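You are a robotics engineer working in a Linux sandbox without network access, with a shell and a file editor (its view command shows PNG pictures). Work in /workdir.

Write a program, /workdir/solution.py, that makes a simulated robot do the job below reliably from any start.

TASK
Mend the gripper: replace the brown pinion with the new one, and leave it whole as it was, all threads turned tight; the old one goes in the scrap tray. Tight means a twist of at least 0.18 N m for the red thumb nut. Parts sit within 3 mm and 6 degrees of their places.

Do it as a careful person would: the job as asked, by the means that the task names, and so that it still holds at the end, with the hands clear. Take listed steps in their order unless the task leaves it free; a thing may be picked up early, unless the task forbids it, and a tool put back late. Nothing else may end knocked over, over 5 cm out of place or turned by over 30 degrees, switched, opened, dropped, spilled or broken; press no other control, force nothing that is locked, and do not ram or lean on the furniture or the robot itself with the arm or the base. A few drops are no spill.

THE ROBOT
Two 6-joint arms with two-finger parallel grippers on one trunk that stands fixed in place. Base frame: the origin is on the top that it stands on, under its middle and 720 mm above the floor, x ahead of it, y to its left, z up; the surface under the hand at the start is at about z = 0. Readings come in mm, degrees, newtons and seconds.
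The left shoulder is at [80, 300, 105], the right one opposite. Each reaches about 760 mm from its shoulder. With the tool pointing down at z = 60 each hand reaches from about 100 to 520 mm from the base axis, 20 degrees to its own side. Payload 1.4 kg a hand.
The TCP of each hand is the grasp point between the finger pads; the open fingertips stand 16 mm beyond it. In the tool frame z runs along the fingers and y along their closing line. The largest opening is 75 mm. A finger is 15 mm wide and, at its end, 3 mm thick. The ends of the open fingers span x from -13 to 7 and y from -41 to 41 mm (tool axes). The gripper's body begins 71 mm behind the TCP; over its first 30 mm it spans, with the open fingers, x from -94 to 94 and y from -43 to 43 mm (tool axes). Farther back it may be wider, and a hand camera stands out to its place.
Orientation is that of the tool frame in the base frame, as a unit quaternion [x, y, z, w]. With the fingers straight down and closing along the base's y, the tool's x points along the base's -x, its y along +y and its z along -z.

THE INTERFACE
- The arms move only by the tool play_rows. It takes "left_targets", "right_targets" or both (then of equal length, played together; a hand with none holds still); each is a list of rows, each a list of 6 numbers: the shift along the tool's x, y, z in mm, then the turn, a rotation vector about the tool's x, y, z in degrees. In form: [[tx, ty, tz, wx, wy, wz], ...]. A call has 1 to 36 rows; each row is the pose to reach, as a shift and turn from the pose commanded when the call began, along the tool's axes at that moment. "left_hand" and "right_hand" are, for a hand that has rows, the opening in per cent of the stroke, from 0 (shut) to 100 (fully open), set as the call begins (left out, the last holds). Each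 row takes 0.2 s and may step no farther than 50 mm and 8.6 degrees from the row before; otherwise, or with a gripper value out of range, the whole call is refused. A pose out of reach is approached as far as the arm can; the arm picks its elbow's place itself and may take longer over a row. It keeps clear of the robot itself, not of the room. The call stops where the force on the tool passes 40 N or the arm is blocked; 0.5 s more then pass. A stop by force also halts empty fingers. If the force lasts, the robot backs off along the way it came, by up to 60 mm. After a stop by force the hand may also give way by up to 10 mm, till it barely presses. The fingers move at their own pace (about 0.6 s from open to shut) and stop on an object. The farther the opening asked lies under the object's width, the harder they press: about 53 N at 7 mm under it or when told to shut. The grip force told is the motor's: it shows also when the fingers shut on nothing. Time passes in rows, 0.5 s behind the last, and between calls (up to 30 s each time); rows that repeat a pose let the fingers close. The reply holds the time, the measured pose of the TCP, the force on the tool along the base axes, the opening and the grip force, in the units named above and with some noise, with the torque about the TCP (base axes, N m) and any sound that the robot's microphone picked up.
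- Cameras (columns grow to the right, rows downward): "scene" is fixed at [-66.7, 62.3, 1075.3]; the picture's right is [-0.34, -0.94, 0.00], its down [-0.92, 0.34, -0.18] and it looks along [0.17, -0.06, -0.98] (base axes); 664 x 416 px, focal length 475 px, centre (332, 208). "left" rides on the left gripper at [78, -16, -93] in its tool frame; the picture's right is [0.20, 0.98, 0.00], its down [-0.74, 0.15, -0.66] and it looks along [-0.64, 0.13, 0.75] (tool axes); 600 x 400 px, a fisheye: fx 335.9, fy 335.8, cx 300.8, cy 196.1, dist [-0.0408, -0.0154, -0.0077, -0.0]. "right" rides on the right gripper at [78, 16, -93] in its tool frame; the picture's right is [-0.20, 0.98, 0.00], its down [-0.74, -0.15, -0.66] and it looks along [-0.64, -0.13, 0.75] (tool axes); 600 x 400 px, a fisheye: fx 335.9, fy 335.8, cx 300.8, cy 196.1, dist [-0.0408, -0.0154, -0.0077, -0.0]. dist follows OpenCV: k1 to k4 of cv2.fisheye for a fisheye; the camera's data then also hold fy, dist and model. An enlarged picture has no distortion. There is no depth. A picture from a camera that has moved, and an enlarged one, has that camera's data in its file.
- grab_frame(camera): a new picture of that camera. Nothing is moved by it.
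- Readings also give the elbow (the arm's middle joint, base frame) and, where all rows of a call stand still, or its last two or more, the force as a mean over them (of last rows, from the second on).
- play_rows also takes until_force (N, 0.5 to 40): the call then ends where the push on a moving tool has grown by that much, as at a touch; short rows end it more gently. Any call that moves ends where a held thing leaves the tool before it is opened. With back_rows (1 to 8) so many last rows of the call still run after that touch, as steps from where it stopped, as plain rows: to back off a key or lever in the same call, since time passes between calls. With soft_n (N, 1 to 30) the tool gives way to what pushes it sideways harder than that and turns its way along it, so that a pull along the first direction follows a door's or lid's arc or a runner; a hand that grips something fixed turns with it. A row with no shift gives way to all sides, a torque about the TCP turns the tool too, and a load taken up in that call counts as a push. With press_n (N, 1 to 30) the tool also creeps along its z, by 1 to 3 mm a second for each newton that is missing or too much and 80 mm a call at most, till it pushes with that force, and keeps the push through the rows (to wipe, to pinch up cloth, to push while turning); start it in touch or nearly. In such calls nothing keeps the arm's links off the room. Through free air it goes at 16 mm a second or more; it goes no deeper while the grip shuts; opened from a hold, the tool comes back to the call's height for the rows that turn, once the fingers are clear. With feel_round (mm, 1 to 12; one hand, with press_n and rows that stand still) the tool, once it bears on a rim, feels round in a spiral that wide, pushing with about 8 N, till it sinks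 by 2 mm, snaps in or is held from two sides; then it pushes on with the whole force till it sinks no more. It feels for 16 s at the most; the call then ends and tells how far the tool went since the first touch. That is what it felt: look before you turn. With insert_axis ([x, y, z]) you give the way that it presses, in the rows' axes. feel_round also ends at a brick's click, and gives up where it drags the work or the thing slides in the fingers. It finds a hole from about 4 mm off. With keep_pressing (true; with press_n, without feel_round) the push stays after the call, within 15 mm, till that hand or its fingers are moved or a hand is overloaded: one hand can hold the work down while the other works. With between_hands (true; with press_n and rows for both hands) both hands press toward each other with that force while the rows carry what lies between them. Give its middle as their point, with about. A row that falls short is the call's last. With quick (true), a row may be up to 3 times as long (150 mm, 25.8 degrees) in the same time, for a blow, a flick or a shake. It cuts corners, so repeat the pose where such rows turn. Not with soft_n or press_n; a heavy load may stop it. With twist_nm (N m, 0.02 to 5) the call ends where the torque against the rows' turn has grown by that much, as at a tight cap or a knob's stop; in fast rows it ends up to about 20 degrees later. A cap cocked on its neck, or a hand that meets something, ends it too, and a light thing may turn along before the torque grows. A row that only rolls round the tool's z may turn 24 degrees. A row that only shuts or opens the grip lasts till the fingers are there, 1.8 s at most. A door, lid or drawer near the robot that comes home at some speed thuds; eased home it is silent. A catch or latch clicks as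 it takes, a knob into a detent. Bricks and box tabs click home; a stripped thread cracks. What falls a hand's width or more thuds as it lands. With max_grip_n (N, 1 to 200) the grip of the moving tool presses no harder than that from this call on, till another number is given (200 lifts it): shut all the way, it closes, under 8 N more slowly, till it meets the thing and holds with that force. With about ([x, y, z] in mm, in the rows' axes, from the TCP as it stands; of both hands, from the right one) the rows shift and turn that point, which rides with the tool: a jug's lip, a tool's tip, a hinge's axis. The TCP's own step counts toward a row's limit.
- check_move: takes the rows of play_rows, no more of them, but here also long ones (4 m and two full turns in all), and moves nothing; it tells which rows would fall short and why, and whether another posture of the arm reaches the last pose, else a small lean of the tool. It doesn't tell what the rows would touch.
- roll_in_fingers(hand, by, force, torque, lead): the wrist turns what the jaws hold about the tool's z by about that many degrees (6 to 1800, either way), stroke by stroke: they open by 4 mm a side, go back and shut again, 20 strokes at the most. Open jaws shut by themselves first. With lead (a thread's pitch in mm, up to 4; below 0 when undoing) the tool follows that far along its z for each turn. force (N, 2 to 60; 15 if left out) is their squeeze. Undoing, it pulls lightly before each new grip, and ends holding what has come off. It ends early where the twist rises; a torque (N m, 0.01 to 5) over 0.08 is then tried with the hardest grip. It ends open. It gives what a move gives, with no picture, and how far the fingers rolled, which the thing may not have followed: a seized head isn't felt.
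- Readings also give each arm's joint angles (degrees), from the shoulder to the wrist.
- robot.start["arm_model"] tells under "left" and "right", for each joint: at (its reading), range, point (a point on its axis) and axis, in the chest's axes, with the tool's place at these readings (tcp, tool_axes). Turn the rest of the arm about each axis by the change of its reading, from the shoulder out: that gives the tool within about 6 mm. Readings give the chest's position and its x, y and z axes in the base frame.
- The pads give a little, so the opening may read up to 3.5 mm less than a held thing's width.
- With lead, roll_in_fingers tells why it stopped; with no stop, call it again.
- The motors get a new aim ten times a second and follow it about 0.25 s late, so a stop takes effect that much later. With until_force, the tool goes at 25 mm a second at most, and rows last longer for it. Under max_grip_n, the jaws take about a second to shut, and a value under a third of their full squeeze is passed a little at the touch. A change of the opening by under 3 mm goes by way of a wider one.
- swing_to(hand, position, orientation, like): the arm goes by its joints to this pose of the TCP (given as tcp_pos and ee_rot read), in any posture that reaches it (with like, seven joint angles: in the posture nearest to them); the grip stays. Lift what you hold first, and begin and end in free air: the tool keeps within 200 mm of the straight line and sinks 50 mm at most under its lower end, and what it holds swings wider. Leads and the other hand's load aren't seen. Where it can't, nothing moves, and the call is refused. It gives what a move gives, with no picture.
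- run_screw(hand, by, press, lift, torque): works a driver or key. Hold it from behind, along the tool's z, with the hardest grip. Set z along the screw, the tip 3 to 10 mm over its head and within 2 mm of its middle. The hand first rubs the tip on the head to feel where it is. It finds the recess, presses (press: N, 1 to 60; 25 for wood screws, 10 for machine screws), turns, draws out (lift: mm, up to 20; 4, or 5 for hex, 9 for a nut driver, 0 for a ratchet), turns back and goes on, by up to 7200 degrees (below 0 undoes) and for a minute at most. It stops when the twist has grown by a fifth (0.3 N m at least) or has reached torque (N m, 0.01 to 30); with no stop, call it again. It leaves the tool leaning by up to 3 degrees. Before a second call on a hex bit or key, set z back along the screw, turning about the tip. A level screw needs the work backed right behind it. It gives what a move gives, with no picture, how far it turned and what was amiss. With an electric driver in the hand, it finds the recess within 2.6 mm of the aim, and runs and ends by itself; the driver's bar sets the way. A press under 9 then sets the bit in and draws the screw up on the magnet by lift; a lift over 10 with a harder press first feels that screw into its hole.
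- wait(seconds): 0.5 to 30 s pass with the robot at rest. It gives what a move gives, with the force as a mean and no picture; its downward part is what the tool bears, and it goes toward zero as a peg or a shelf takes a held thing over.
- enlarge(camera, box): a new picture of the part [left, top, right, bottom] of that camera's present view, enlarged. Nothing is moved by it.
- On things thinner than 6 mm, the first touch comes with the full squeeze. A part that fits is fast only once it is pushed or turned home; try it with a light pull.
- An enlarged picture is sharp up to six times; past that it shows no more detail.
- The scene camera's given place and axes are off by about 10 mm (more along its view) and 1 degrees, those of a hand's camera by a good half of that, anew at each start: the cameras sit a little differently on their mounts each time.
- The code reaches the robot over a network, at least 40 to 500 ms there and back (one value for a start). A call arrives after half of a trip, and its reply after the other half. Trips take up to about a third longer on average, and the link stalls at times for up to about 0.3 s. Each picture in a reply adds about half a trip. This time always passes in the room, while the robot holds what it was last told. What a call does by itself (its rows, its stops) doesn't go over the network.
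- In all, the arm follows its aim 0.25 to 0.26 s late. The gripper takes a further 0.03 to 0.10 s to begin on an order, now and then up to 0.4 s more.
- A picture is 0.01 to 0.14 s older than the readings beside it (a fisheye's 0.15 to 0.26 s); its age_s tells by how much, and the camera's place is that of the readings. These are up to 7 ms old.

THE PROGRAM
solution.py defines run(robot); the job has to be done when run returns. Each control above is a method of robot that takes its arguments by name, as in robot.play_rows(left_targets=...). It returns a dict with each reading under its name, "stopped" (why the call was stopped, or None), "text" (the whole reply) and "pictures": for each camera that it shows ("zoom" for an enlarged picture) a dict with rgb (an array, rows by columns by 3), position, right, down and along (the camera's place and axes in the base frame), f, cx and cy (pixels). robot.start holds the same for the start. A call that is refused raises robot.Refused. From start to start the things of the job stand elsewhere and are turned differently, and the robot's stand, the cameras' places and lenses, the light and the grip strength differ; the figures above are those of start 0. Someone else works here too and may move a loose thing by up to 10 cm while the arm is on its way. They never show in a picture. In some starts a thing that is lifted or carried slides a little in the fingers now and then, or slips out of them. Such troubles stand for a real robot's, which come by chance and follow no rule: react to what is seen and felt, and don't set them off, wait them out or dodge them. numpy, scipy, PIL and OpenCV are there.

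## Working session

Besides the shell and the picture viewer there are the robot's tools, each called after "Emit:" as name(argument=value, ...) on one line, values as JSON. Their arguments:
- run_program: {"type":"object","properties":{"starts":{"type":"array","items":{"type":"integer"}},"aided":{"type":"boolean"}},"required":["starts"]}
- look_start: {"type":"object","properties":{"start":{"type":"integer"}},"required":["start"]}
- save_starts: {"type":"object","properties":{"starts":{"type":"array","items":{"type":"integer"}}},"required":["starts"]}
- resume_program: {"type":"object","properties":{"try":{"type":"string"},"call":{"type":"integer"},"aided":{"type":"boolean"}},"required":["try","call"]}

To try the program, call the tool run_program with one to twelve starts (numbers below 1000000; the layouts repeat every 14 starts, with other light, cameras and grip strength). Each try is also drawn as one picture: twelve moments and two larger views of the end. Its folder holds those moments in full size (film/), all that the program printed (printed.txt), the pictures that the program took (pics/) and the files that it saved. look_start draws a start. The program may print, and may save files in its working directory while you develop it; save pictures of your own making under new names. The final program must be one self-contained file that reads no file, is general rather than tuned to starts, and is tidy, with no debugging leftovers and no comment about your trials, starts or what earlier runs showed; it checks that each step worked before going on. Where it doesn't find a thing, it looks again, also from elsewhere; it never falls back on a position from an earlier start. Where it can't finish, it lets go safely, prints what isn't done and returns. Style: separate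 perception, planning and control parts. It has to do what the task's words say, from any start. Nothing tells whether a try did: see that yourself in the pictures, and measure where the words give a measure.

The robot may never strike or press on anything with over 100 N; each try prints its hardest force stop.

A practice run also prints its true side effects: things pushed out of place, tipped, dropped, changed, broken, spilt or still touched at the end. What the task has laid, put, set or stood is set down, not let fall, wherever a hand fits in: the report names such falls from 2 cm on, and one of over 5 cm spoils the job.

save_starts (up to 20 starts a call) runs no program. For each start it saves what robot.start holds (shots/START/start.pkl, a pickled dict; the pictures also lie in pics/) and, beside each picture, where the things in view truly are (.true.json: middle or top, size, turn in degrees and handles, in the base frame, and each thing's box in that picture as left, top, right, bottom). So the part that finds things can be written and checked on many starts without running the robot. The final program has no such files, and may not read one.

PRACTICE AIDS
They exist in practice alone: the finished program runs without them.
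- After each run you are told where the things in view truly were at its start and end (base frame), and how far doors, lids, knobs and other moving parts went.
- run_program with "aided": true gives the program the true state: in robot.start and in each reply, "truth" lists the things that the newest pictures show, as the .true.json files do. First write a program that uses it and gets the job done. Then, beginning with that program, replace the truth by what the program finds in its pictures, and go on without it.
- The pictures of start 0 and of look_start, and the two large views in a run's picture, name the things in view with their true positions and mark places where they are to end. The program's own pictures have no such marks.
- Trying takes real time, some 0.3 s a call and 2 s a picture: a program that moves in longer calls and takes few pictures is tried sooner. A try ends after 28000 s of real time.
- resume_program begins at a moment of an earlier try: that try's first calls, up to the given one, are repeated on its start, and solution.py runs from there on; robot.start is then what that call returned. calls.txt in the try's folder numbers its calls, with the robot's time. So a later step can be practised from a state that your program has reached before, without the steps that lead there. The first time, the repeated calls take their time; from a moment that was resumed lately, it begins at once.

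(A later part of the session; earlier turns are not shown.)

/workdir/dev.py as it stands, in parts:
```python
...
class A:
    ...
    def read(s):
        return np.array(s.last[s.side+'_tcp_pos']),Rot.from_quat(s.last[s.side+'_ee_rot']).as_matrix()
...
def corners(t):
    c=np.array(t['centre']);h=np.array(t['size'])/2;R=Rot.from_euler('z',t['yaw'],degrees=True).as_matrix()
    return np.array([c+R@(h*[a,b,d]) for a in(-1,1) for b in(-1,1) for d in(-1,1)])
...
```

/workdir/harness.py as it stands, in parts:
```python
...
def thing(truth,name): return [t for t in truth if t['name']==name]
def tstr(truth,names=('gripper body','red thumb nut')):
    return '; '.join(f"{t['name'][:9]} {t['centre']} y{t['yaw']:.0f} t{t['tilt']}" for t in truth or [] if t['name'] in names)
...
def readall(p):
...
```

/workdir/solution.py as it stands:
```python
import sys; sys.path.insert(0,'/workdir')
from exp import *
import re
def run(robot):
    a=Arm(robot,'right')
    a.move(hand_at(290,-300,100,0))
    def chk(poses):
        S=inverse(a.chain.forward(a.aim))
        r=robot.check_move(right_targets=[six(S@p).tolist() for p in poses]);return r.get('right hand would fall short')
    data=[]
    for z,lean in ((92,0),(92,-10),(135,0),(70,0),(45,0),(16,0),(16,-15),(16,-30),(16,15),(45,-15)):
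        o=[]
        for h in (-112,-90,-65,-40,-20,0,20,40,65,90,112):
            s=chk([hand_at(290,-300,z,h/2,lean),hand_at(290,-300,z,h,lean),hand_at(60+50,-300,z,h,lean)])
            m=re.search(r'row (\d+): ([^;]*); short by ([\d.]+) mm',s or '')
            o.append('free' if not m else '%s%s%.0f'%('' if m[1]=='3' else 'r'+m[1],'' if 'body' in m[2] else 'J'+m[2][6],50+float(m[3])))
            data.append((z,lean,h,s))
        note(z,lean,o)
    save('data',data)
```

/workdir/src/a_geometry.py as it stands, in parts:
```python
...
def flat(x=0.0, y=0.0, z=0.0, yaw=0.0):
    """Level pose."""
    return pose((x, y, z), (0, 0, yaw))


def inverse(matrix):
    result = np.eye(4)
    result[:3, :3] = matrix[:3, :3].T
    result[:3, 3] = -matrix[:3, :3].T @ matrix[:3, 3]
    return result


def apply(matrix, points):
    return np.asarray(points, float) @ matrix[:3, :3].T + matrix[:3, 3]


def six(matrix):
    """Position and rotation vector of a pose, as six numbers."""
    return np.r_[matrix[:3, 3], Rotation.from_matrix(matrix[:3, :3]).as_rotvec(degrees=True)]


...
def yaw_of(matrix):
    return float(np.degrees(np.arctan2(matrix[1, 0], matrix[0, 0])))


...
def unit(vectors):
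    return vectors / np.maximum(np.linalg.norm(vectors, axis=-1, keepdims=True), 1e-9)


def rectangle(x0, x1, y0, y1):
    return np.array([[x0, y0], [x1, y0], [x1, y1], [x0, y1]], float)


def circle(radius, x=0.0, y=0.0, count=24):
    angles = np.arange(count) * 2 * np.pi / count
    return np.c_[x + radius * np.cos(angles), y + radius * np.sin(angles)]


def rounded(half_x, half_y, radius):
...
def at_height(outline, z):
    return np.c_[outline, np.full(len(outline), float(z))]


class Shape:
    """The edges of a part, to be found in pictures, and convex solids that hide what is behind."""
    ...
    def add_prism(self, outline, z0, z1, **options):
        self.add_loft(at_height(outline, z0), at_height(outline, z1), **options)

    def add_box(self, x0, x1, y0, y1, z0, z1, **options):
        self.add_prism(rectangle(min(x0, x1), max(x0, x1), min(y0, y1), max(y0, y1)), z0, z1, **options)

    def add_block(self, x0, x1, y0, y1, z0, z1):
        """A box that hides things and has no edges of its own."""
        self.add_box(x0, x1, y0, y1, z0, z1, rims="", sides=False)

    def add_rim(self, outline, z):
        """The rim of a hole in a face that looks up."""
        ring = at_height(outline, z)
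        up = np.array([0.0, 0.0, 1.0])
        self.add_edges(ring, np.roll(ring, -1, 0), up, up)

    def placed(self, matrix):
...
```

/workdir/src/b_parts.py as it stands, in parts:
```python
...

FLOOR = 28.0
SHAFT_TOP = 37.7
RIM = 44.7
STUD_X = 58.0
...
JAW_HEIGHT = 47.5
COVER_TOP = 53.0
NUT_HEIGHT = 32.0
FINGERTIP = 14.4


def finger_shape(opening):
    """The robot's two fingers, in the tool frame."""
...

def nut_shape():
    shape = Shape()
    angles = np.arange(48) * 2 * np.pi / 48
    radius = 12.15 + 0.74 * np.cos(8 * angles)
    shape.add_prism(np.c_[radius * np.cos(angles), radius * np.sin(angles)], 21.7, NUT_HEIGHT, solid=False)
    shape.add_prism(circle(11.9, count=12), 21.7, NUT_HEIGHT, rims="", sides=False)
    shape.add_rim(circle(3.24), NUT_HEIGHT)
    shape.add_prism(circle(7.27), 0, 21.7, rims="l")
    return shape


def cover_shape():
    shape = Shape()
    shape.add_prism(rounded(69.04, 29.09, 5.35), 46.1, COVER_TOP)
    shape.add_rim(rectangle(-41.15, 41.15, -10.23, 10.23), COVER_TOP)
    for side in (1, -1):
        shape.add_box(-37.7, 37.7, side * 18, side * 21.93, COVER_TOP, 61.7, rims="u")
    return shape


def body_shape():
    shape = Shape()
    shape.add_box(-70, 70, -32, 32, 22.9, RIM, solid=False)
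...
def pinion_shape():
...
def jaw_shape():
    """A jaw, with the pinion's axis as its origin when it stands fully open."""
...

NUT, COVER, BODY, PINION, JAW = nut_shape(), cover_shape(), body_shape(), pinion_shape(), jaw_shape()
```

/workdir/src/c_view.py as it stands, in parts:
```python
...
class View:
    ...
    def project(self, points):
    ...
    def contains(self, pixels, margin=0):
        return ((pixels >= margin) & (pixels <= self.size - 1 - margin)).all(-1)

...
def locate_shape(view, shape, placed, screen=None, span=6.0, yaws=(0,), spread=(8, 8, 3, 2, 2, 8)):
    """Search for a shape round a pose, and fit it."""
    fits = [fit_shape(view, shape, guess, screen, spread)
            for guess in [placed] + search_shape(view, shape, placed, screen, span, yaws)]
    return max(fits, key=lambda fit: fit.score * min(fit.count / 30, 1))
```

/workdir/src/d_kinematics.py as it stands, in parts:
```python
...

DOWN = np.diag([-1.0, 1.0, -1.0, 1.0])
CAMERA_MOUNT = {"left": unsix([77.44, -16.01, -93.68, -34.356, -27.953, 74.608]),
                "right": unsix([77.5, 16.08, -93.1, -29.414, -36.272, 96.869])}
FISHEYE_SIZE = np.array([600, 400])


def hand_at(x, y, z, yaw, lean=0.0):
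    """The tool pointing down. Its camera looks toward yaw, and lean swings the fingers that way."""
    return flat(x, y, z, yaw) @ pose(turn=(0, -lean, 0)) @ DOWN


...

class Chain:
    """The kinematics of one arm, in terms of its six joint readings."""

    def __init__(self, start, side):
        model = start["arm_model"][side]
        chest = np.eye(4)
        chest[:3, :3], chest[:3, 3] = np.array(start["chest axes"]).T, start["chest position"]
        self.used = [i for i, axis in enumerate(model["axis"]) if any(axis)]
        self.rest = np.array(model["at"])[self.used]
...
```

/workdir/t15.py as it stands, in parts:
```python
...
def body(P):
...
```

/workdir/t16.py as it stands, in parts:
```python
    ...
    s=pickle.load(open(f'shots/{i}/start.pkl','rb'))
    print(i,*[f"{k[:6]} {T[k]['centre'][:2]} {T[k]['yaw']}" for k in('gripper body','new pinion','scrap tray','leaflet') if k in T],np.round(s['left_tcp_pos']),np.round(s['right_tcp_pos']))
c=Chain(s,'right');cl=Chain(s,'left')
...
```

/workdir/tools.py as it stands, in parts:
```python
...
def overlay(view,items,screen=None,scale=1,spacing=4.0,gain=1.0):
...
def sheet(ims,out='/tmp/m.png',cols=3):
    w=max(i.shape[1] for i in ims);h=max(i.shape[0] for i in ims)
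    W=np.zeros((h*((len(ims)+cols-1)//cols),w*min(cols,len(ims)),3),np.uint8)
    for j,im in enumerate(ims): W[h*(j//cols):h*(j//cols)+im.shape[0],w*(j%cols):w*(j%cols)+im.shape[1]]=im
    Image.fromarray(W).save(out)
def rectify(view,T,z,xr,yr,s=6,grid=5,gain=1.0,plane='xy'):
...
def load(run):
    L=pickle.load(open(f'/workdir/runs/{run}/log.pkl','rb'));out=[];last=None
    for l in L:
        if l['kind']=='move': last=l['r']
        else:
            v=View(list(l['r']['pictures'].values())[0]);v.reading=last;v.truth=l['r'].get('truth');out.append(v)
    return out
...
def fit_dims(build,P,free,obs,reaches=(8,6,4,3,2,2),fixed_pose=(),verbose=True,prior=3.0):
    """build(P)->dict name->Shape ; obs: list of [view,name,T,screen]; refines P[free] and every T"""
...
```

View /workdir/runs/019_start1/hand.png

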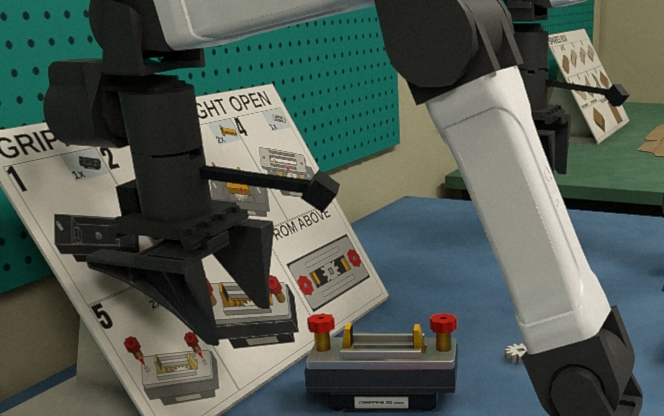

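```bash
cd /workdir
cat > t18.py <<'E'
from harness import *
from tools import *
import glob
fs=sorted(glob.glob('shots/*/pics/000_left.png')+glob.glob('shots/*/pics/000_right.png'))
H=np.zeros((400,400))
for f in fs:
    im=cv2.GaussianBlur(np.array(Image.open(f))[...,:3].astype(np.float32),(0,0),1)+4
    u=np.log(im[...,0]/im[...,1]);v=np.log(im[...,2]/im[...,1]);L=im.mean(2)
    m=(u<-.12)&(v>.08)&(L>40)
    w=(np.abs(u)<.2)&(np.abs(v)<.25)&(L>140)
    r=(u>.7)&(im[...,0]>60)
    pc=lambda x:np.percentile(x,[3,50,97]) if x.size>50 else ''
    print(f[6:8],f[-9:-4],'bench',pc(u[m]),pc(v[m]),np.round(pc(L[m])),'white',*(np.round([np.median(u[w]),np.median(v[w])],2) if w.sum()>500 else ''),'red',pc(u[r]))
E
python3 t18.py
```

```text
0/ _left bench [-0.33 -0.29 -0.25] [0.18 0.21 0.22] [ 73.  97. 112.] white 0.04 -0.06 red [0.72 1.16 1.32]
0/ right bench [-0.41 -0.32 -0.26] [0.2  0.23 0.26] [ 61. 102. 121.] white 0.01 -0.02 red [0.77 1.38 1.62]
1/ _left bench [-0.35 -0.31 -0.26] [0.13 0.16 0.18] [ 61.  89. 105.] white 0.02 -0.1 red [0.77 1.48 1.76]
1/ right bench [-0.38 -0.34 -0.3 ] [0.16 0.18 0.2 ] [ 78.  99. 114.] white 0.01 -0.21 red 
10 _left bench [-0.34 -0.31 -0.27] [0.17 0.2  0.22] [ 81.  95. 110.] white 0.07 -0.23 red 
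10 right bench [-0.35 -0.29 -0.25] [0.18 0.2  0.22] [ 75. 101. 122.] white 0.01 -0.06 red [0.89 1.3  1.73]
11 _left bench [-0.39 -0.33 -0.28] [0.23 0.25 0.27] [ 80. 122. 140.] white -0.01 -0.01 red [0.76 1.01 1.6 ]
11 right bench [-0.43 -0.39 -0.13] [0.1  0.25 0.27] [ 53. 114. 128.] white -0.04 -0.12 red 
12 _left bench [-0.35 -0.3  -0.25] [0.2  0.22 0.24] [ 83. 117. 131.] white 0.01 -0.04 red [0.83 1.17 1.93]
12 right bench [-0.36 -0.32 -0.28] [0.2  0.22 0.23] [ 88. 105. 115.] white 0.02 -0.16 red 
13 _left bench [-0.42 -0.36 -0.31] [0.19 0.21 0.23] [ 76. 120. 141.] white -0.05 -0.04 red [0.78 1.22 1.74]
13 right bench [-0.41 -0.37 -0.32] [0.19 0.21 0.22] [ 99. 135. 154.] white -0.03 -0.16 red 
2/ _left bench [-0.32 -0.28 -0.24] [0.14 0.16 0.18] [69. 83. 94.] white red 
2/ right bench [-0.39 -0.34 -0.3 ] [0.17 0.19 0.21] [ 62.  86. 110.] white -0.02 -0.07 red [0.85 1.33 1.78]
3/ _left bench [-0.37 -0.33 -0.28] [0.18 0.2  0.22] [108. 141. 166.] white -0.01 -0.16 red 
3/ right bench [-0.37 -0.32 -0.26] [0.2  0.22 0.24] [ 78. 113. 132.] white -0.0 -0.03 red [0.74 1.19 1.54]
4/ _left bench [-0.37 -0.33 -0.29] [0.17 0.2  0.21] [ 80.  95. 111.] white 0.04 -0.21 red 
4/ right bench [-0.31 -0.27 -0.23] [0.16 0.18 0.21] [ 71. 104. 120.] white 0.04 -0.08 red [0.77 1.46 1.77]
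5/ _left bench [-0.3  -0.26 -0.22] [0.15 0.18 0.2 ] [ 76. 110. 124.] white 0.05 -0.08 red [0.77 1.3  1.56]
5/ right bench [-0.39 -0.36 -0.32] [0.19 0.21 0.23] [ 87. 106. 124.] white -0.01 -0.16 red 
6/ _left bench [-0.38 -0.33 -0.29] [0.16 0.19 0.21] [ 69.  89. 105.] white 0.03 -0.19 red 
6/ right bench [-0.34 -0.29 -0.25] [0.18 0.2  0.23] [ 77. 105. 118.] white 0.02 -0.05 red [0.77 1.25 1.5 ]
7/ _left bench [-0.42 -0.36 -0.29] [0.26 0.29 0.31] [ 72.  92. 122.] white -0.02 0.01 red [0.76 1.27 1.48]
7/ right bench [-0.42 -0.37 -0.3 ] [0.23 0.29 0.31] [ 59. 112. 126.] white -0.02 -0.1 red 
8/ _left bench [-0.32 -0.27 -0.23] [0.11 0.13 0.15] [ 75. 100. 116.] white 0.06 -0.13 red 
8/ right bench [-0.35 -0.27 -0.23] [0.13 0.15 0.17] [ 65. 103. 118.] white 0.05 -0.1 red [0.75 1.37 1.57]
9/ _left bench [-0.29 -0.26 -0.2 ] [0.16 0.18 0.19] [ 92. 111. 131.] white 0.07 -0.2 red 
9/ right bench [-0.3  -0.26 -0.22] [0.18 0.2  0.22] [ 80. 109. 120.] white 0.02 -0.04 red [0.75 1.21 1.52]
```

```bash
cd /workdir && ls runs/014_start4 runs/016_start4 && cat runs/014_start4/solution.py 2>/dev/null | head -60; cut -c1-230 runs/014_start4/log.txt | head -60
```

```text
runs/014_start4:
calls.pkl
calls.txt
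film
film.png
log.txt
pics
printed.txt
solution.py

runs/016_start4:
calls.pkl
calls.txt
film
film.png
log.txt
pics
printed.txt
solution.py
st369.pkl
st387.pkl
st418.pkl
views.pkl
import sys; sys.path.insert(0,'/workdir')
from exp import *
KP=np.radians([80,80,80,10,10,10.])
def run(robot):
    robot,a,B=restore(robot,'011_start4/st67.pkl')
    N=B@flat(58,0,0);z=92.5
    h=heading_of(a.tool)
    a.grip(0,force=60,rows=6);state(a,B);P=a.tool[:3,3].copy()
    def aim(d,F):
        j1=a.joints_for(hand_at(P[0],P[1],P[2],h-d),a.joints);j2=a.joints_for(hand_at(P[0],P[1],P[2],h-d-1),j1)
        J=a.chain.jacobian(j1);Fv=np.array([0,0,-F]);M=np.cross(-.038*B[:3,0],Fv)
        tau=J[:3].T@Fv*180/np.pi/1000+J[3:].T@M
        return j1+a.friction*np.clip((j2-j1)/.02,-1,1)+tau/KP
    a.play_aims([aim(d,min(20,d*.7)) for d in range(5,51,5)]+[aim(50,20)],free=False);state(a,B,'50');nutlook(a,B,53)
    for k,d in enumerate(range(55,161,5)):
        a.play_aims([aim(d,20)]*2,free=False);state(a,B,'%d'%d)
        if k%3==2: nutlook(a,B,53)
 #68 p [57.93 -2.05 93.43] hd 178.1 j6 -84.8 lead [ 0.37 -0.17  0.4  -0.22  0.07 -0.02] F [0.69 0.27 0.68] M [-0.11 -0.06 -0.05] w 22.9 g 59.1
50 #69 p [58.17 -1.51 92.37] hd 128.7 j6 -40.6 lead [-0.43  2.17  2.44 -4.16  0.16  0.98] F [ 0.3  3.  16.7] M [0.27 0.19 0.01] w 22.9 g 59.3
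NUT 0.80 0.87 [ 57.96  -0.1   53.56   0.11   0.1  -26.76] body [ 0.6  -0.39 -0.99  0.2   0.29 -1.5 ] gripper b [214.0, -351.0, 31.0] y-118 t0; red thumb [241.0, -300.0, 69.0] y-118 t0; red thumb [187.0, -403.0, 69.0] y-99 t0
55 #71 p [58.26 -1.37 92.4 ] hd 123.7 j6 -36.3 lead [-0.66  2.12  2.41 -4.42  0.16  0.8 ] F [ 0.2  1.5 15.9] M [0.47 0.02 0.08] w 22.9 g 59.8
60 #72 p [58.4  -1.38 92.36] hd 118.5 j6 -32.1 lead [-0.57  2.07  2.41 -4.69  0.46  0.7 ] F [ 0.   3.6 18.5] M [ 0.33 -0.06  0.08] w 22.9 g 59.3
65 #73 p [58.48 -1.32 92.37] hd 113.5 j6 -28.1 lead [-0.53  2.03  2.42 -4.94  0.79  0.74] F [ 0.   4.1 16.2] M [ 0.19 -0.1   0.07] w 22.9 g 59.1
NUT 0.78 0.90 [57.83  0.11 53.2   0.2   0.1   3.06] body [ 1.04 -0.6  -1.09  0.2   0.11 -1.46] gripper b [214.0, -352.0, 31.0] y-118 t0; red thumb [241.0, -300.0, 69.0] y-118 t0; red thumb [187.0, -403.0, 69.0] y-115 t0
70 #75 p [58.79 -1.36 92.24] hd 108.8 j6 -24.3 lead [-0.59  1.96  2.39 -5.17  0.99  0.97] F [ 0.2  1.6 18.1] M [ 0.46 -0.07  0.17] w 22.9 g 58.8
75 #76 p [58.92 -1.23 92.2 ] hd 103.9 j6 -20.5 lead [-0.53  2.01  2.35 -5.27  1.38  1.18] F [ 0.8  3.5 17.8] M [ 0.26 -0.01  0.16] w 22.9 g 58.8
80 #77 p [59.   -1.3  92.18] hd 99.1 j6 -16.6 lead [-0.6   1.94  2.36 -5.45  1.62  1.23] F [-0.7  3.6 17.9] M [ 0.26 -0.18  0.18] w 22.9 g 58.6
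NUT 0.78 0.90 [ 57.87   0.3   53.01   0.23   0.02 -11.22] body [ 1.48 -0.09 -1.45  0.22  0.06 -1.67] gripper b [214.0, -352.0, 31.0] y-118 t0; red thumb [241.0, -300.0, 69.0] y-118 t0; red thumb [187.0, -403.0, 69.0] y-129 t0
85 #79 p [59.37 -1.14 92.15] hd 94.7 j6 -13.2 lead [-0.62  1.98  2.32 -5.51  1.97  1.83] F [ 0.1  4.9 18.4] M [ 0.17 -0.06  0.2 ] w 22.9 g 59.1
90 #80 p [59.38 -1.22 92.12] hd 90.0 j6 -9.5 lead [-0.74  1.94  2.4  -5.61  2.23  2.03] F [ 0.5  3.2 17.5] M [ 0.36 -0.01  0.27] w 22.9 g 59.5
95 #81 p [59.73 -1.51 92.01] hd 85.5 j6 -6.0 lead [-0.79  1.81  2.51 -5.65  2.51  2.52] F [ 1.7  2.7 18.2] M [ 0.43 -0.04  0.36] w 22.9 g 59.0
NUT 0.82 0.89 [57.81  0.62 52.35  0.2   0.1  21.36] body [ 2.5   1.09 -1.04  0.26 -0.2  -3.32] gripper b [214.0, -353.0, 31.0] y-119 t0; red thumb [243.0, -302.0, 69.0] y-119 t0; red thumb [186.0, -403.0, 69.0] y-143 t0
100 #83 p [60.18 -2.06 92.16] hd 80.7 j6 -2.4 lead [-0.7   1.69  2.69 -5.76  2.82  2.81] F [ 1.3  2.8 17.7] M [ 0.22 -0.07  0.38] w 22.9 g 59.0
105 #84 p [60.56 -2.38 92.15] hd 75.4 j6 1.8 lead [-0.63  1.48  2.89 -5.8   3.01  2.6 ] F [ 0.8  3.3 17.2] M [ 0.07 -0.36  0.36] w 22.9 g 59.1
110 #85 p [60.62 -2.77 92.11] hd 71.5 j6 4.9 lead [-0.85  1.47  3.03 -5.79  3.28  3.46] F [ 2.8  0.7 19.5] M [ 0.43 -0.21  0.45] w 22.9 g 58.5
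NUT 0.31 0.56 [58.85 -0.32 51.18  1.37  0.37 15.65] body [ 3.41 -0.07 -0.42 -1.94 -1.93 -5.22] gripper b [217.0, -355.0, 31.0] y-124 t0; red thumb [250.0, -307.0, 69.0] y-124 t0; red thumb [185.0, -403.0, 69.0] y-156 t0
115 #87 p [61.13 -3.7  91.9 ] hd 66.3 j6 8.9 lead [-0.7   1.53  2.95 -5.8   3.47  3.38] F [ 2.4  1.9 19.5] M [ 0.29 -0.28  0.5 ] w 22.9 g 58.7
120 #88 p [60.96 -4.59 91.89] hd 60.5 j6 13.5 lead [-0.56  1.69  2.84 -5.82  3.72  2.72] F [ 2.7  2.9 20. ] M [ 0.   -0.45  0.32] w 22.9 g 59.2
125 #89 p [60.39 -5.04 91.88] hd 56.0 j6 17.2 lead [-0.82  1.65  2.86 -5.83  3.96  2.98] F [ 1.3  1.8 19.3] M [ 0.23 -0.25  0.44] w 22.9 g 59.1
NUT 0.21 0.21 [58.07 -0.23 51.96  0.32  0.02 20.48] body [ 1.92  0.66 -5.42 -3.59 -3.14 -4.61] gripper b [224.0, -361.0, 31.0] y-135 t0; red thumb [265.0, -320.0, 69.0] y-135 t0; red thumb [183.0, -402.0, 69.0] y-172 t0
130 #91 p [59.98 -5.85 91.93] hd 51.3 j6 21.0 lead [-0.91  1.65  2.86 -5.88  4.26  3.2 ] F [-0.9  1.4 19.2] M [ 0.17 -0.72  0.45] w 22.9 g 59.3
135 #92 p [59.38 -6.52 91.85] hd 45.3 j6 25.8 lead [-0.68  1.72  2.79 -5.92  4.67  2.41] F [ 2.6  2.9 19. ] M [-0.15 -0.27  0.3 ] w 22.9 g 59.1
140 #93 p [59.09 -7.21 91.77] hd 41.0 j6 29.3 lead [-0.84  1.72  2.79 -5.86  4.91  2.99] F [ 2.3  2.2 18.8] M [ 0.03 -0.36  0.43] w 22.9 g 58.4
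NUT 0.12 0.17 [ 57.81   0.41  53.57  -0.59  -0.25 -13.28] body [-1.36  3.15 -3.99  0.83 -0.38 -1.3 ] gripper b [231.0, -369.0, 31.0] y-149 t0; red thumb [281.0, -339.0, 69.0] y-149 t0; red thumb [182.0, -399.0, 69.0] y173 t0
145 #95 p [57.18 -6.8  91.74] hd 34.8 j6 34.6 lead [-0.82  1.5   2.87 -5.93  5.56  1.76] F [ 2.3  4.4 17.7] M [-0.22 -0.23  0.25] w 22.9 g 58.9
150 #96 p [56.76 -7.32 91.66] hd 30.4 j6 38.2 lead [-0.93  1.55  2.84 -5.77  5.85  2.29] F [ 4.   2.  19.7] M [ 0.11 -0.12  0.37] w 22.9 g 59.1
155 #97 p [56.05 -7.45 91.74] hd 25.1 j6 42.6 lead [-0.8   1.73  2.75 -5.58  6.34  2.06] F [ 3.   4.2 18.8] M [-0.24 -0.17  0.23] w 22.9 g 59.0
NUT 0.10 0.13 [57.81  0.38 52.55 -0.08  0.12 15.79] body [-5.15 -4.7   3.99 -4.18  3.58  1.46] gripper b [239.0, -380.0, 31.0] y-164 t0; red thumb [295.0, -364.0, 69.0] y-164 t0; red thumb [183.0, -396.0, 69.0] y157 t0
160 #99 p [54.64 -6.75 91.8 ] hd 19.7 j6 47.3 lead [-0.92  1.63  2.82 -5.41  6.85  1.51] F [ 3.8  4.3 18.1] M [-0.23 -0.13  0.23] w 22.9 g 59.4
```

```bash
cd /workdir && cat > t19.py <<'E'
from harness import *
from tools import *
V=readall('runs/016_start4/views.pkl')
print([(i,d['kind']) for i,d in enumerate(V)])
ims=[]
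for d in V:
    v=d['view']
    if d['kind'] in('pinion','jaws','old','new','held','pin') or 1:
        ims.append(cv2.resize(v.rgb,(200,int(200*v.rgb.shape[0]/v.rgb.shape[1])),interpolation=cv2.INTER_AREA))
sheet(ims,'/tmp/m.png',6)
E
python3 t19.py
```

```text
[(0, 'pre'), (1, 'held'), (2, 'lifted'), (3, 'x'), (4, 'pre'), (5, 'held'), (6, 'lifted'), (7, 'x'), (8, 'jaw'), (9, 'jaw'), (10, 'jaw'), (11, 'jaw'), (12, 'jaw'), (13, 'pinion_in'), (14, 'pinion_in'), (15, 'pinion_in'), (16, 'pre'), (17, 'lifted'), (18, 'bare'), (19, 'bare'), (20, 'bare'), (21, 'bare'), (22, 'new'), (23, 'new'), (24, 'new')]
```

View /tmp/m.png

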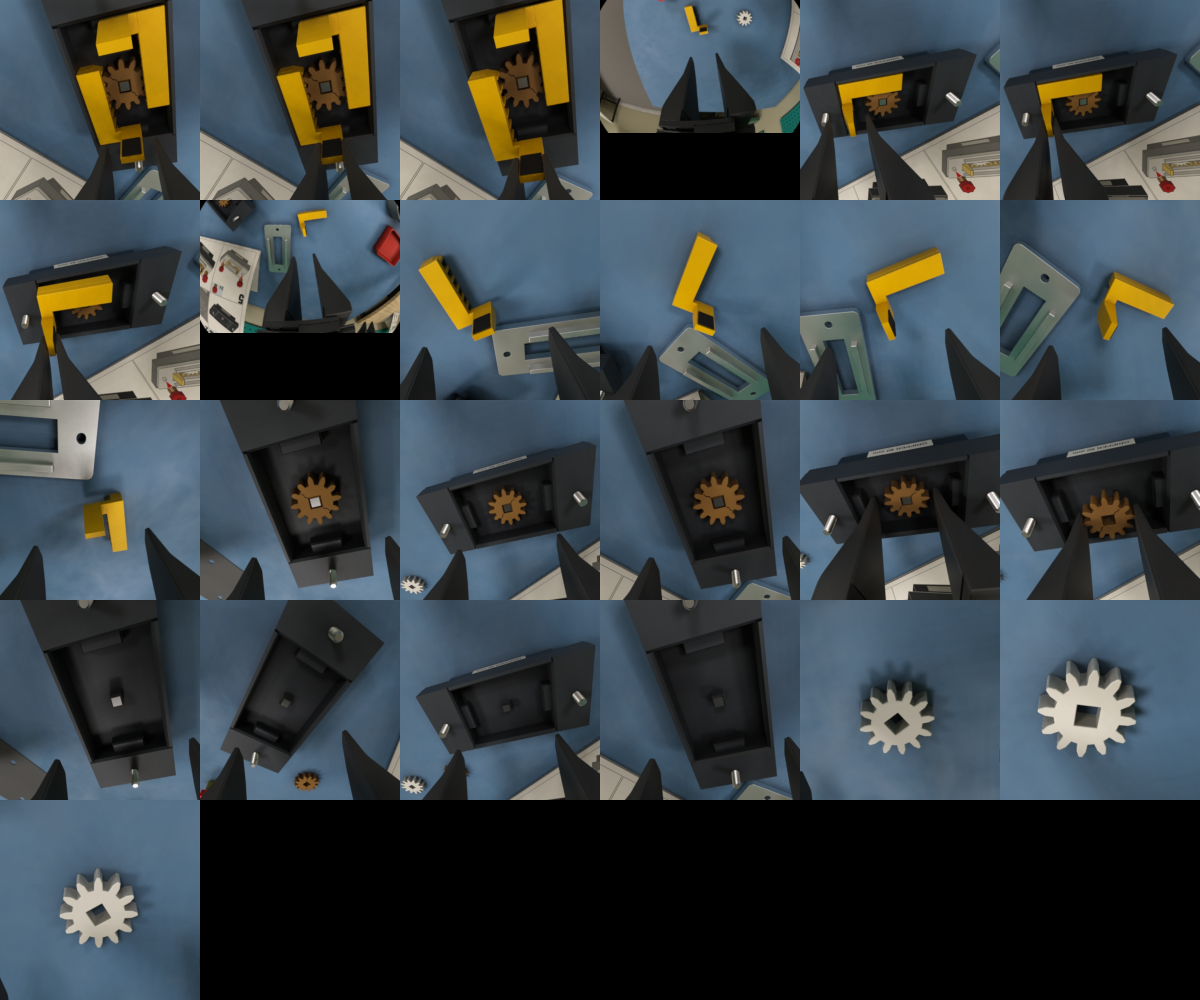

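```bash
cd /workdir && cat > t20.py <<'E'
from harness import *
from tools import *
from f_arm import *
V=readall('runs/016_start4/views.pkl')
def stats(v,sel,name):
    im=cv2.GaussianBlur(v.rgb.astype(np.float32),(0,0),1)+4
    u=np.log(im[...,0]/im[...,1]);w=np.log(im[...,2]/im[...,1]);L=im.mean(2)
    m=sel(u,w,L);pc=lambda x:np.percentile(x,[3,25,50,75,97])
    print(name,m.sum(),pc(u[m]),pc(w[m]),np.round(pc(L[m])))
for i in(8,10,12): stats(V[i]['view'],lambda u,w,L:(w<-.3),'yellow')
for i in(13,15,17): stats(V[i]['view'],lambda u,w,L:(w<-.3)&(u>.1),'brown')
for i in(22,23): stats(V[i]['view'],lambda u,w,L:(u>-.1)&(L>100),'white')
S=readall('runs/018_start2/views.pkl');S2=readall('runs/018_start12/views.pkl')
def tray(P):
    s=Shape();o=rounded(P['x'],P['y'],P['r'])
    s.add_prism(o,0,P['h'],solid=False);s.add_rim(rounded(P['x']-P['t'],P['y']-P['t'],P['r']-P['t']),P['h'])
    s.add_prism(o,0,P['h'],rims='',sides=False)
    return {'t':s}
P=dict(x=65,y=45,r=9,h=28,t=3);obs=[]
for d,T in((S[0],flat(233,-145,0,-86)),(S[2],flat(233,-145,0,-86)),(S2[6],flat(238,420,0,-132))):
    f=locate_shape(d['view'],tray(P)['t'],inverse(d['camera'])@T,None,50,(-5,0,5),(20,20,15,4,4,8));print(f.score,six(inverse(T)@d['camera']@f.placed));obs.append([d['view'],'t',f.placed,None])
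P=fit_dims(tray,P,['y','r','t'],obs,reaches=(4,3,2,2))
ims=[]
for v,_,T,_ in obs:
    c=v.project(apply(T,[0,0,14])).astype(int);im=overlay(v,[(tray(P)['t'],T)],scale=3);ims.append(im[max(0,3*c[1]-200):3*c[1]+200,max(0,3*c[0]-200):3*c[0]+200])
C=flat(304,-192,-45,0)
for i in(11,12):
    d=V[i];t=thing(d['truth'],'slotted cover')[0];T=flat(t['centre'][0],t['centre'][1],-45,t['yaw'])
    f=locate_shape(d['view'],COVER,inverse(d['camera'])@T,None,15,(-4,0,4),(8,8,3,1,1,8));print(f.score)
    for sx in(1,-1):
        if d['view'].contains(d['view'].project(apply(f.placed,[58*sx,0,53]))): ims.append(rectify(d['view'],f.placed,53,(58*sx-12,58*sx+12),(-12,12),s=16,grid=2))
sheet(ims,'/tmp/m.png',3)
E
python3 t20.py
```

```text
yellow 21582 [0.08 0.25 0.26 0.27 0.31] [-2.87 -2.19 -2.03 -1.26 -0.46] [ 28.  81. 132. 135. 139.]
yellow 23497 [0.18 0.26 0.27 0.27 0.34] [-3.56 -3.09 -2.69 -1.38 -0.53] [ 75. 100. 130. 132. 136.]
yellow 15326 [0.13 0.24 0.25 0.25 0.29] [-2.43 -1.99 -1.35 -1.27 -0.49] [ 50.  64. 116. 142. 147.]
brown 14756 [0.25 0.34 0.35 0.35 0.43] [-0.8  -0.68 -0.64 -0.61 -0.37] [10. 47. 79. 82. 85.]
brown 15573 [0.29 0.35 0.35 0.36 0.42] [-0.73 -0.68 -0.65 -0.61 -0.38] [23. 43. 75. 81. 85.]
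brown 15992 [0.3  0.35 0.36 0.37 0.42] [-0.71 -0.65 -0.63 -0.6  -0.39] [20. 39. 57. 72. 83.]
white 22007 [-0.01  0.03  0.04  0.04  0.04] [-0.1  -0.1  -0.09 -0.09 -0.03] [112. 157. 160. 165. 181.]
white 43784 [-0.03  0.03  0.04  0.04  0.04] [-0.09 -0.08 -0.08 -0.07 -0.  ] [106. 189. 201. 208. 215.]
0.49799580611809025 [-1.87 19.94 -4.86 -0.23  0.08  0.8 ]
0.5901809422344174 [ 12.54  14.32 -10.19   0.91  -0.13  -1.01]
0.566481021551548 [-3.5  -5.08 -3.9   0.4  -2.29  0.32]
y=44.33±0.24 r=10.71±1.08 t=0.02±0.23 | score 0.96 rms 0.17
0.7002130507851476
0.7067404292599899
```

View /tmp/m.png

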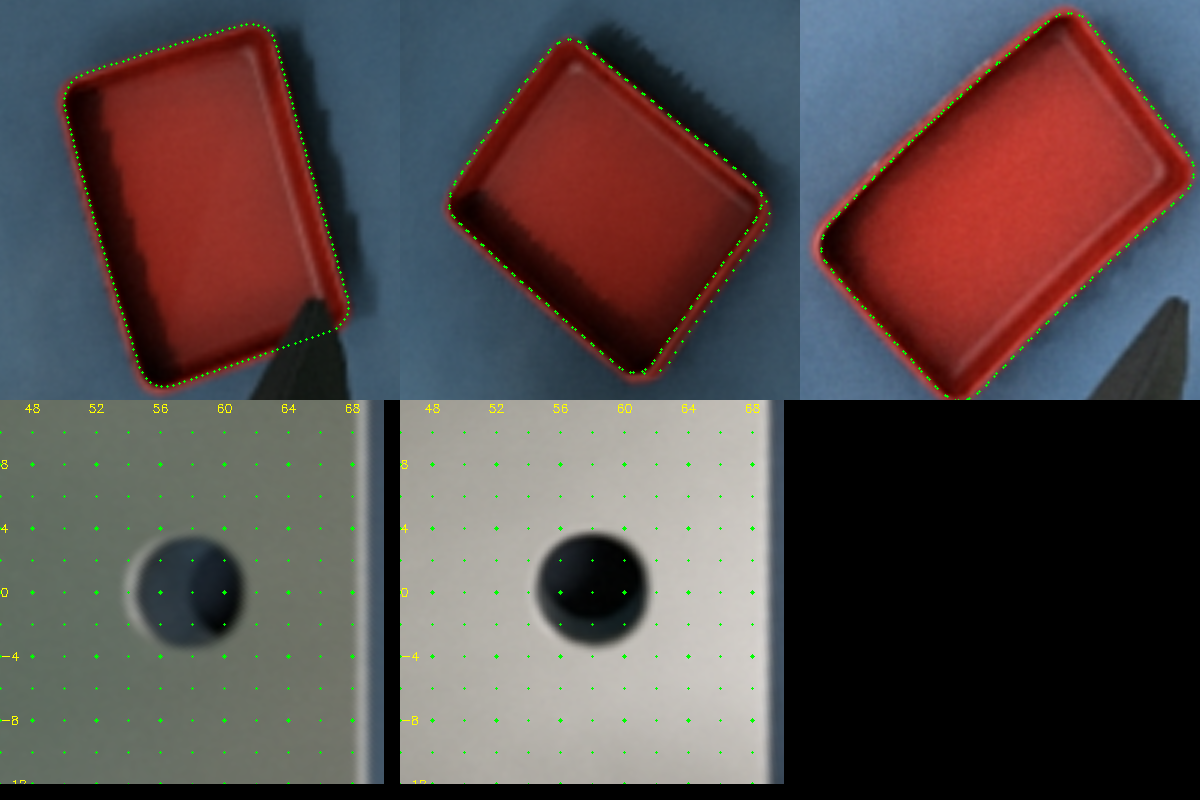

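```bash
cd /workdir && python3 - <<'E'
import re
p='src/b_parts.py';s=open(p).read()
s=s.replace('''def cover_shape():
    shape = Shape()
    shape.add_prism(rounded(69.04, 29.09, 5.35), 46.1, COVER_TOP)
    shape.add_rim(rectangle(-41.15, 41.15, -10.23, 10.23), COVER_TOP)
    for side in (1, -1):
        shape.add_box(-37.7, 37.7, side * 18, side * 21.93, COVER_TOP, 61.7, rims="u")
    return shape
''','''def cover_shape():
    shape = Shape()
    shape.add_prism(rounded(69.04, 29.09, 5.35), 1.1, 8, solid=False)
    shape.add_rim(rectangle(-41.15, 41.15, -10.23, 10.23), 8)
    for side in (1, -1):
        shape.add_block(-66, 66, side * 10.23, side * 29.09, 1.1, 8)
        shape.add_block(side * 41.15, side * 69.04, -26, 26, 1.1, 8)
        shape.add_box(-37.7, 37.7, side * 18, side * 21.93, 8, 16.7, rims="u")
        shape.add_rim(circle(3.5, side * STUD_X, count=16), 8)
    return shape
''')
s=s.replace('''NUT, COVER, BODY, PINION, JAW = nut_shape(), cover_shape(), body_shape(), pinion_shape(), jaw_shape()
''','''def tray_shape():
    shape = Shape()
    shape.add_prism(rounded(65, 45, 11), 0, 28, solid=False)
    for side in (1, -1):
        shape.add_block(-55, 55, side * 42, side * 45, 0, 28)
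        shape.add_block(side * 62, side * 65, -35, 35, 0, 28)
    return shape


class Kind:
    """A sort of thing. The face of that colour lies at that height and spans about that size."""

    def __init__(self, shape, period, colour=None, face=0.0, size=(0, 0), width=0.0, grips=(), catches=()):
        self.shape, self.period = shape, period
        self.colour, self.face, self.size = colour, face, size
        self.width = width          # between the fingers
        self.grips = grips          # tool poses in the thing's frame that serve in the gripper too
        self.catches = catches      # heights over its seat at which it meets something on the way in


BODY = Kind(body_shape(), 180)
TRAY = Kind(tray_shape(), 180, "red", 22, (132, 92))
NUT = Kind(nut_shape(), 45, "red", 28, (27, 25), 24, [hand_at(0, 0, 39.4, yaw) for yaw in range(0, 360, 15)], (1.9,))
COVER = Kind(cover_shape(), 180, width=45, grips=[hand_at(0, 0, 24, yaw) for yaw in (0, 180)], catches=(30.5, 15.9))
JAW = Kind(jaw_shape(), 360, "yellow", 20, (60, 40), 14.5,
           [hand_at(-34, 1.5, 48.4, yaw) for yaw in (180, 0)], (16.7, 9.6))
NEW_PINION, OLD_PINION = (Kind(pinion_shape(), 90, colour, 8, (36, 34), 34,
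                               [hand_at(0, 0, 16.8, yaw) for yaw in (75, 105, 255, 285)], (9.7,))
                          for colour in ("white", "brown"))
''')
s=s.replace('''FLOOR = 28.0
SHAFT_TOP = 37.7
''','''FLOOR = 28.0
SHAFT_TOP = 37.7
''').replace("COVER_TOP = 53.0\n","COVER_FOOT = 45.0\nCOVER_TOP = 53.0\n").replace("FINGERTIP = 14.4\n","FINGERTIP = 14.4\nTRAY_FLOOR = 4.0\n")
s=s.replace('''def nut_shape():''','''def hand_shape(opening):
    """The fingers with the carriage behind them."""
    shape = finger_shape(opening)
    shape.add_block(-60, 6, -62, 62, -100, -50)
    return shape


def hand_points(opening):
    """Points on the underside of the hand and its camera, in the tool frame."""
    rail = [(x, y, -71) for x in (-94, -60, -25, 10) for y in (-85, -50, -17, 17, 50, 85)]
    camera = [(x, y, -75) for x in (60, 95) for y in (-30, 0, 30)]
    return np.vstack([finger_shape(opening).corners, rail, camera])


def nut_shape():''')
open(p,'w').write(s)
p='src/d_kinematics.py';s=open(p).read()
a=s.index('def hand_at');b=s.index('class Chain')
block=s[a:b];s=s[:a]+s[b:];s=s.replace('DOWN = np.diag([-1.0, 1.0, -1.0, 1.0])\n','')
open(p,'w').write(s)
p='src/a_geometry.py';s=open(p).read()
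s=s.replace('def rectangle(',block.replace('def hand_at','DOWN = np.diag([-1.0, 1.0, -1.0, 1.0])\n\n\ndef hand_at')+'def rectangle(')
open(p,'w').write(s)
E
cat > src/e_finding.py <<'E'
from d_kinematics import *  # DEV


# =============================================================================
# Perception: what stands where on the bench
# =============================================================================

# Bounds of log(red / green) and of log(blue / green), and the least brightness.
COLOURS = {"bench": (-0.7, -0.14, 0.07, 0.45, 42), "red": (0.65, 9, -9, 9, 25), "yellow": (0.05, 0.5, -9, -0.95, 40),
           "brown": (0.2, 0.55, -0.95, -0.4, 25), "white": (-0.14, 0.2, -0.3, 0.08, 105)}


def colour_mask(view, colour):
    red, green, blue = cv2.split(cv2.GaussianBlur(view.rgb.astype(np.float32), (0, 0), 0.8) + 4)
    warm, cool = np.log(red / green), np.log(blue / green)
    least_warm, most_warm, least_cool, most_cool, least_light = COLOURS[colour]
    return ((warm > least_warm) & (warm < most_warm) & (cool > least_cool) & (cool < most_cool)
            & (red + green + blue > 3 * least_light))


def bench_seen(view, camera, points):
    """Which of these points of the bench's plane show as bare bench."""
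    seen = apply(inverse(camera), points)
    pixels = view.project(seen)
    columns, rows = np.clip(np.round(pixels).astype(int), 0, view.size - 1).T
    return colour_mask(view, "bench")[rows, columns] & view.contains(pixels) & (seen[:, 2] > 0)


def patches(view, camera, colour, height, size):
    """Level poses, long side along x, of the patches of a colour that have about this size at this height."""
    mask = cv2.morphologyEx(colour_mask(view, colour).astype(np.uint8), cv2.MORPH_CLOSE, np.ones((3, 3), np.uint8))
    found = []
    for outline in cv2.findContours(mask, cv2.RETR_EXTERNAL, cv2.CHAIN_APPROX_NONE)[0]:
        rays = view.rays(outline[:, 0]) @ camera[:3, :3].T
        if len(rays) < 16 or rays[:, 2].max() > -0.3:
            continue
        points = camera[:2, 3] + rays[:, :2] * (height - camera[2, 3]) / rays[:, 2:]
        (x, y), sides, angle = cv2.minAreaRect(points.astype(np.float32))
        shares = np.sort(sides)[::-1] / size
        if shares.min() > 0.65 and shares.max() < 1.6:
            found.append(flat(x, y, 0, angle + 90 * (sides[1] > sides[0])))
    return found


def guesses_by_colour(view, camera, kind):
    """Where things of a kind may stand, each with the turns that are worth trying."""
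    turns = {TRAY: (-6, 0, 6), NUT: (0, 15, 30), JAW: range(0, 360, 10)}.get(kind, range(0, 90, 10))
    middle = flat(*-(kind.shape.corners.max(0) + kind.shape.corners.min(0))[:2] / 2)
    found = patches(view, camera, kind.colour, kind.face, kind.size)
    if kind is JAW:
        return [(patch @ flat(yaw=turn) @ middle, range(-40, 41, 10)) for patch in found for turn in range(0, 360, 90)]
    return [(patch, turns) for patch in found]


def guesses_by_nuts(view, camera):
    """Where the whole gripper may stand, from pairs of red nuts."""
    spots = [patch[:2, 3] for patch in patches(view, camera, NUT.colour, COVER_TOP + NUT.face, NUT.size)]
    return [(flat(*(a + b) / 2, 0, np.degrees(np.arctan2(*(a - b)[::-1]))), (-4, 0, 4))
            for i, a in enumerate(spots) for b in spots[:i] if abs(np.linalg.norm(a - b) - 2 * STUD_X) < 22]


def stands_on_bench(view, camera, shape, placed):
    """The share of bare bench round a thing; a drawing on the leaflet has next to none."""
    half = np.abs(shape.corners[:, :2]).max(0) + 25
    ring = unit(circle(1, count=48)) * half
    ring = ring / np.abs(ring / half).max(1, keepdims=True)
    return float(bench_seen(view, camera, apply(placed, at_height(ring, 0))).mean())


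class Thing:
    """A thing of the job and what is known of it. A part has a seat in the gripper's frame."""

    def __init__(self, name, kind, seat=None, seated=True):
        self.name, self.kind, self.seat = name, kind, seat
        self.fitted = seat if seated else None      # in the gripper's frame, while it is in there
        self.in_hand = None                         # in the tool frame, while it is held
        self.pose = None                            # in the base frame, while it stands by itself
        self.done = False

    @property
    def shape(self):
        return self.kind.shape


class Site:
    """The things of the job, and a map of what the hand has to keep clear of."""

    CELL, ORIGIN, CELLS = 5.0, np.array([-400.0, -1000.0]), (260, 400)
    STEEPEST = 1.9      # whatever isn't known may rise this steeply from the edge of the bare bench

    def __init__(self):
        self.body, self.tray = Thing("gripper", BODY), Thing("scrap tray", TRAY)
        self.old = Thing("brown pinion", OLD_PINION, flat(z=FLOOR))
        self.new = Thing("new pinion", NEW_PINION, flat(z=FLOOR), seated=False)
        self.jaws = [Thing("jaw", JAW, flat(0, 0, FLOOR, yaw)) for yaw in (0, 180)]
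        self.cover = Thing("cover", COVER, flat(z=COVER_FOOT))
        self.nuts = [Thing("thumb nut", NUT, flat(x, 0, COVER_TOP)) for x in (STUD_X, -STUD_X)]
        self.parts = [self.old, self.new, *self.jaws, self.cover, *self.nuts]
        self.bare = np.zeros(self.CELLS, bool)
        self.grid = np.stack(np.indices(self.CELLS), -1) * self.CELL + self.ORIGIN

    @property
    def held(self):
        return next((part for part in self.parts if part.in_hand is not None), None)

    def assembly(self, without=None):
        """The body and the parts that are in it, as one shape."""
        return sum((part.shape.placed(part.fitted) for part in self.parts
                    if part.fitted is not None and part is not without), self.body.shape)

    def shape_of(self, thing):
        return self.assembly() if thing is self.body else thing.shape

    def pose_of(self, thing):
        return thing.pose if thing.fitted is None else self.body.pose @ thing.fitted

    def standing(self, without=None):
        """The shapes, in the base frame, of all that stands on the bench."""
        return [(self.assembly(without) if thing is self.body else thing.shape).placed(thing.pose)
                for thing in (self.body, self.tray, *self.parts) if thing.pose is not None and thing is not without]

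    def cells(self, points):
        index = np.round((np.asarray(points)[..., :2] - self.ORIGIN) / self.CELL).astype(int)
        return tuple(np.moveaxis(np.clip(index, 0, np.array(self.CELLS) - 1), -1, 0))

    def _cover(self, layer, points, value):
        hull = cv2.convexHull(np.stack(self.cells(points)[::-1], 1).astype(np.int32))
        np.maximum(layer, cv2.fillConvexPoly(np.zeros_like(layer), hull, value), out=layer)

    def map_bench(self, sights):
        """Mark as bare what the (view, camera) pairs show so, and the ground under the known things."""
        points = at_height(self.grid.reshape(-1, 2), 0)
        bare = np.zeros(self.CELLS, np.uint8)
        for shape in self.standing():
            self._cover(bare, shape.corners, 1)
        bare = cv2.dilate(bare, np.ones((5, 5), np.uint8))
        for view, camera in sights:
            near = np.linalg.norm(points - camera[:3, 3], axis=1) < 2 * camera[2, 3]
            seen = (bench_seen(view, camera, points) & near).reshape(self.CELLS).astype(np.uint8)
            bare |= cv2.morphologyEx(seen, cv2.MORPH_OPEN, np.ones((3, 3), np.uint8))
        self.bare = cv2.morphologyEx(bare, cv2.MORPH_CLOSE, np.ones((3, 3), np.uint8)) > 0

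    def heights(self, without=None):
        """How high each cell of the bench may be built up."""
        inward = cv2.distanceTransform((~self.bare).astype(np.uint8), cv2.DIST_L2, 5) * self.CELL
        layer = np.minimum(self.STEEPEST * inward, 270).astype(np.float32)
        for shape in self.standing(without):
            top = shape.corners[:, 2].max()
            for level in np.unique(np.minimum(np.ceil(shape.corners[:, 2] / 8) * 8, top)):
                self._cover(layer, shape.corners[shape.corners[:, 2] > level - 8], float(level))
        return layer
E
cat > t21.py <<'E'
from harness import *
from tools import *
from e_finding import *
ims=[]
for run,sl in(('018_start2',slice(0,6)),('018_start12',slice(0,12))):
    V=readall(f'runs/{run}/views.pkl')[sl];site=Site();tr=pickle.load(open(f'runs/{run}/truth.pkl','rb'));print(tstr(tr,('gripper body','new pinion','scrap tray')))
    for th in(site.body,site.tray,site.new):
        t0=time.time();out=[]
        for k,d in enumerate(V):
            v,cam=d['view'],d['camera'];scr=hand_shape(75).placed(inverse(CAMERA_MOUNT[d['side']]))
            for g,turns in (guesses_by_nuts(v,cam) if th is site.body else guesses_by_colour(v,cam,th.kind)):
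                sh=site.shape_of(th);b=stands_on_bench(v,cam,sh,g)
                f=locate_shape(v,sh,inverse(cam)@g,scr,8,turns,(10,10,10,3,3,8));P=cam@f.placed
                out.append((f.score*min(b/.4,1),k,f.score,f.count,b,P))
        out.sort(key=lambda o:-o[0]);print(th.name,'%.1fs'%(time.time()-t0))
        for o in out[:7]: print('   v%d s%.2f n%d b%.2f'%o[1:5],o[5][:3,3],'%.0f'%yaw_of(o[5]))
        P=out[0][5];th.pose=flat(P[0,3],P[1,3],0,yaw_of(P))
    site.map_bench([(d['view'],d['camera']) for d in V])
    H=site.heights();im=cv2.applyColorMap(np.clip(H,0,255).astype(np.uint8),cv2.COLORMAP_JET)[...,::-1].copy();im[H==0]=255
    ims.append(cv2.resize(im[::-1,::-1],None,fx=1.5,fy=1.5,interpolation=0))
sheet(ims,'/tmp/m.png',2)
E
python3 t21.py
```

```text
gripper b [71.0, -521.0, 31.0] y-91 t0; new pinio [-45.0, -566.0, 5.0] y-111 t0; scrap tra [233.0, -145.0, 14.0] y-86 t0
gripper 0.3s
   v5 s0.77 n278 b0.96 [  46.21 -539.     -6.87] -90
scrap tray 0.6s
   v0 s0.93 n59 b0.90 [ 252.47 -139.67  -16.23] 95
   v1 s0.69 n47 b0.71 [ 246.   -126.01  -10.9 ] 94
   v2 s0.63 n57 b1.00 [ 248.6  -158.49  -11.39] 93
   v3 s0.57 n40 b0.71 [ 226.13 -192.43    0.77] 5
new pinion 0.3s
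   v5 s0.74 n42 b0.96 [ -68.59 -584.9     1.15] 70
   v4 s0.66 n41 b0.98 [ -54.27 -592.18    0.73] 71
gripper b [179.0, 201.0, 31.0] y-80 t0; new pinio [119.0, 66.0, 5.0] y21 t0; scrap tra [238.0, 420.0, 14.0] y-132 t0
gripper 1.1s
   v9 s0.77 n295 b0.85 [184.76 206.06  -1.19] 101
   v7 s0.67 n115 b0.50 [172.56 209.28  -2.23] 101
   v8 s0.55 n296 b0.42 [403.93 268.13   0.85] 76
   v7 s0.76 n44 b0.21 [445.88 406.42   1.1 ] 51
   v6 s0.45 n263 b0.19 [459.74 413.24  -8.38] 53
scrap tray 0.2s
   v8 s0.97 n48 b0.65 [237.03 426.69  -5.72] 48
   v6 s0.96 n65 b1.00 [237.02 426.98  -8.47] 48
new pinion 1.1s
   v10 s0.84 n44 b0.96 [126.94  63.79   0.37] -128
   v11 s0.82 n42 b0.73 [126.74  59.64   0.84] 142
   v1 s0.71 n42 b1.00 [108.22  69.69   1.44] 109
   v1 s0.43 n30 b0.46 [179.34 169.06  -0.12] 28
   v6 s0.36 n29 b0.54 [144.4  217.61   3.57] 128
   v3 s0.30 n41 b0.38 [  56.23 -209.99   -1.57] 155
   v8 s0.26 n41 b0.48 [ 50.45 221.62   1.81] 106
```

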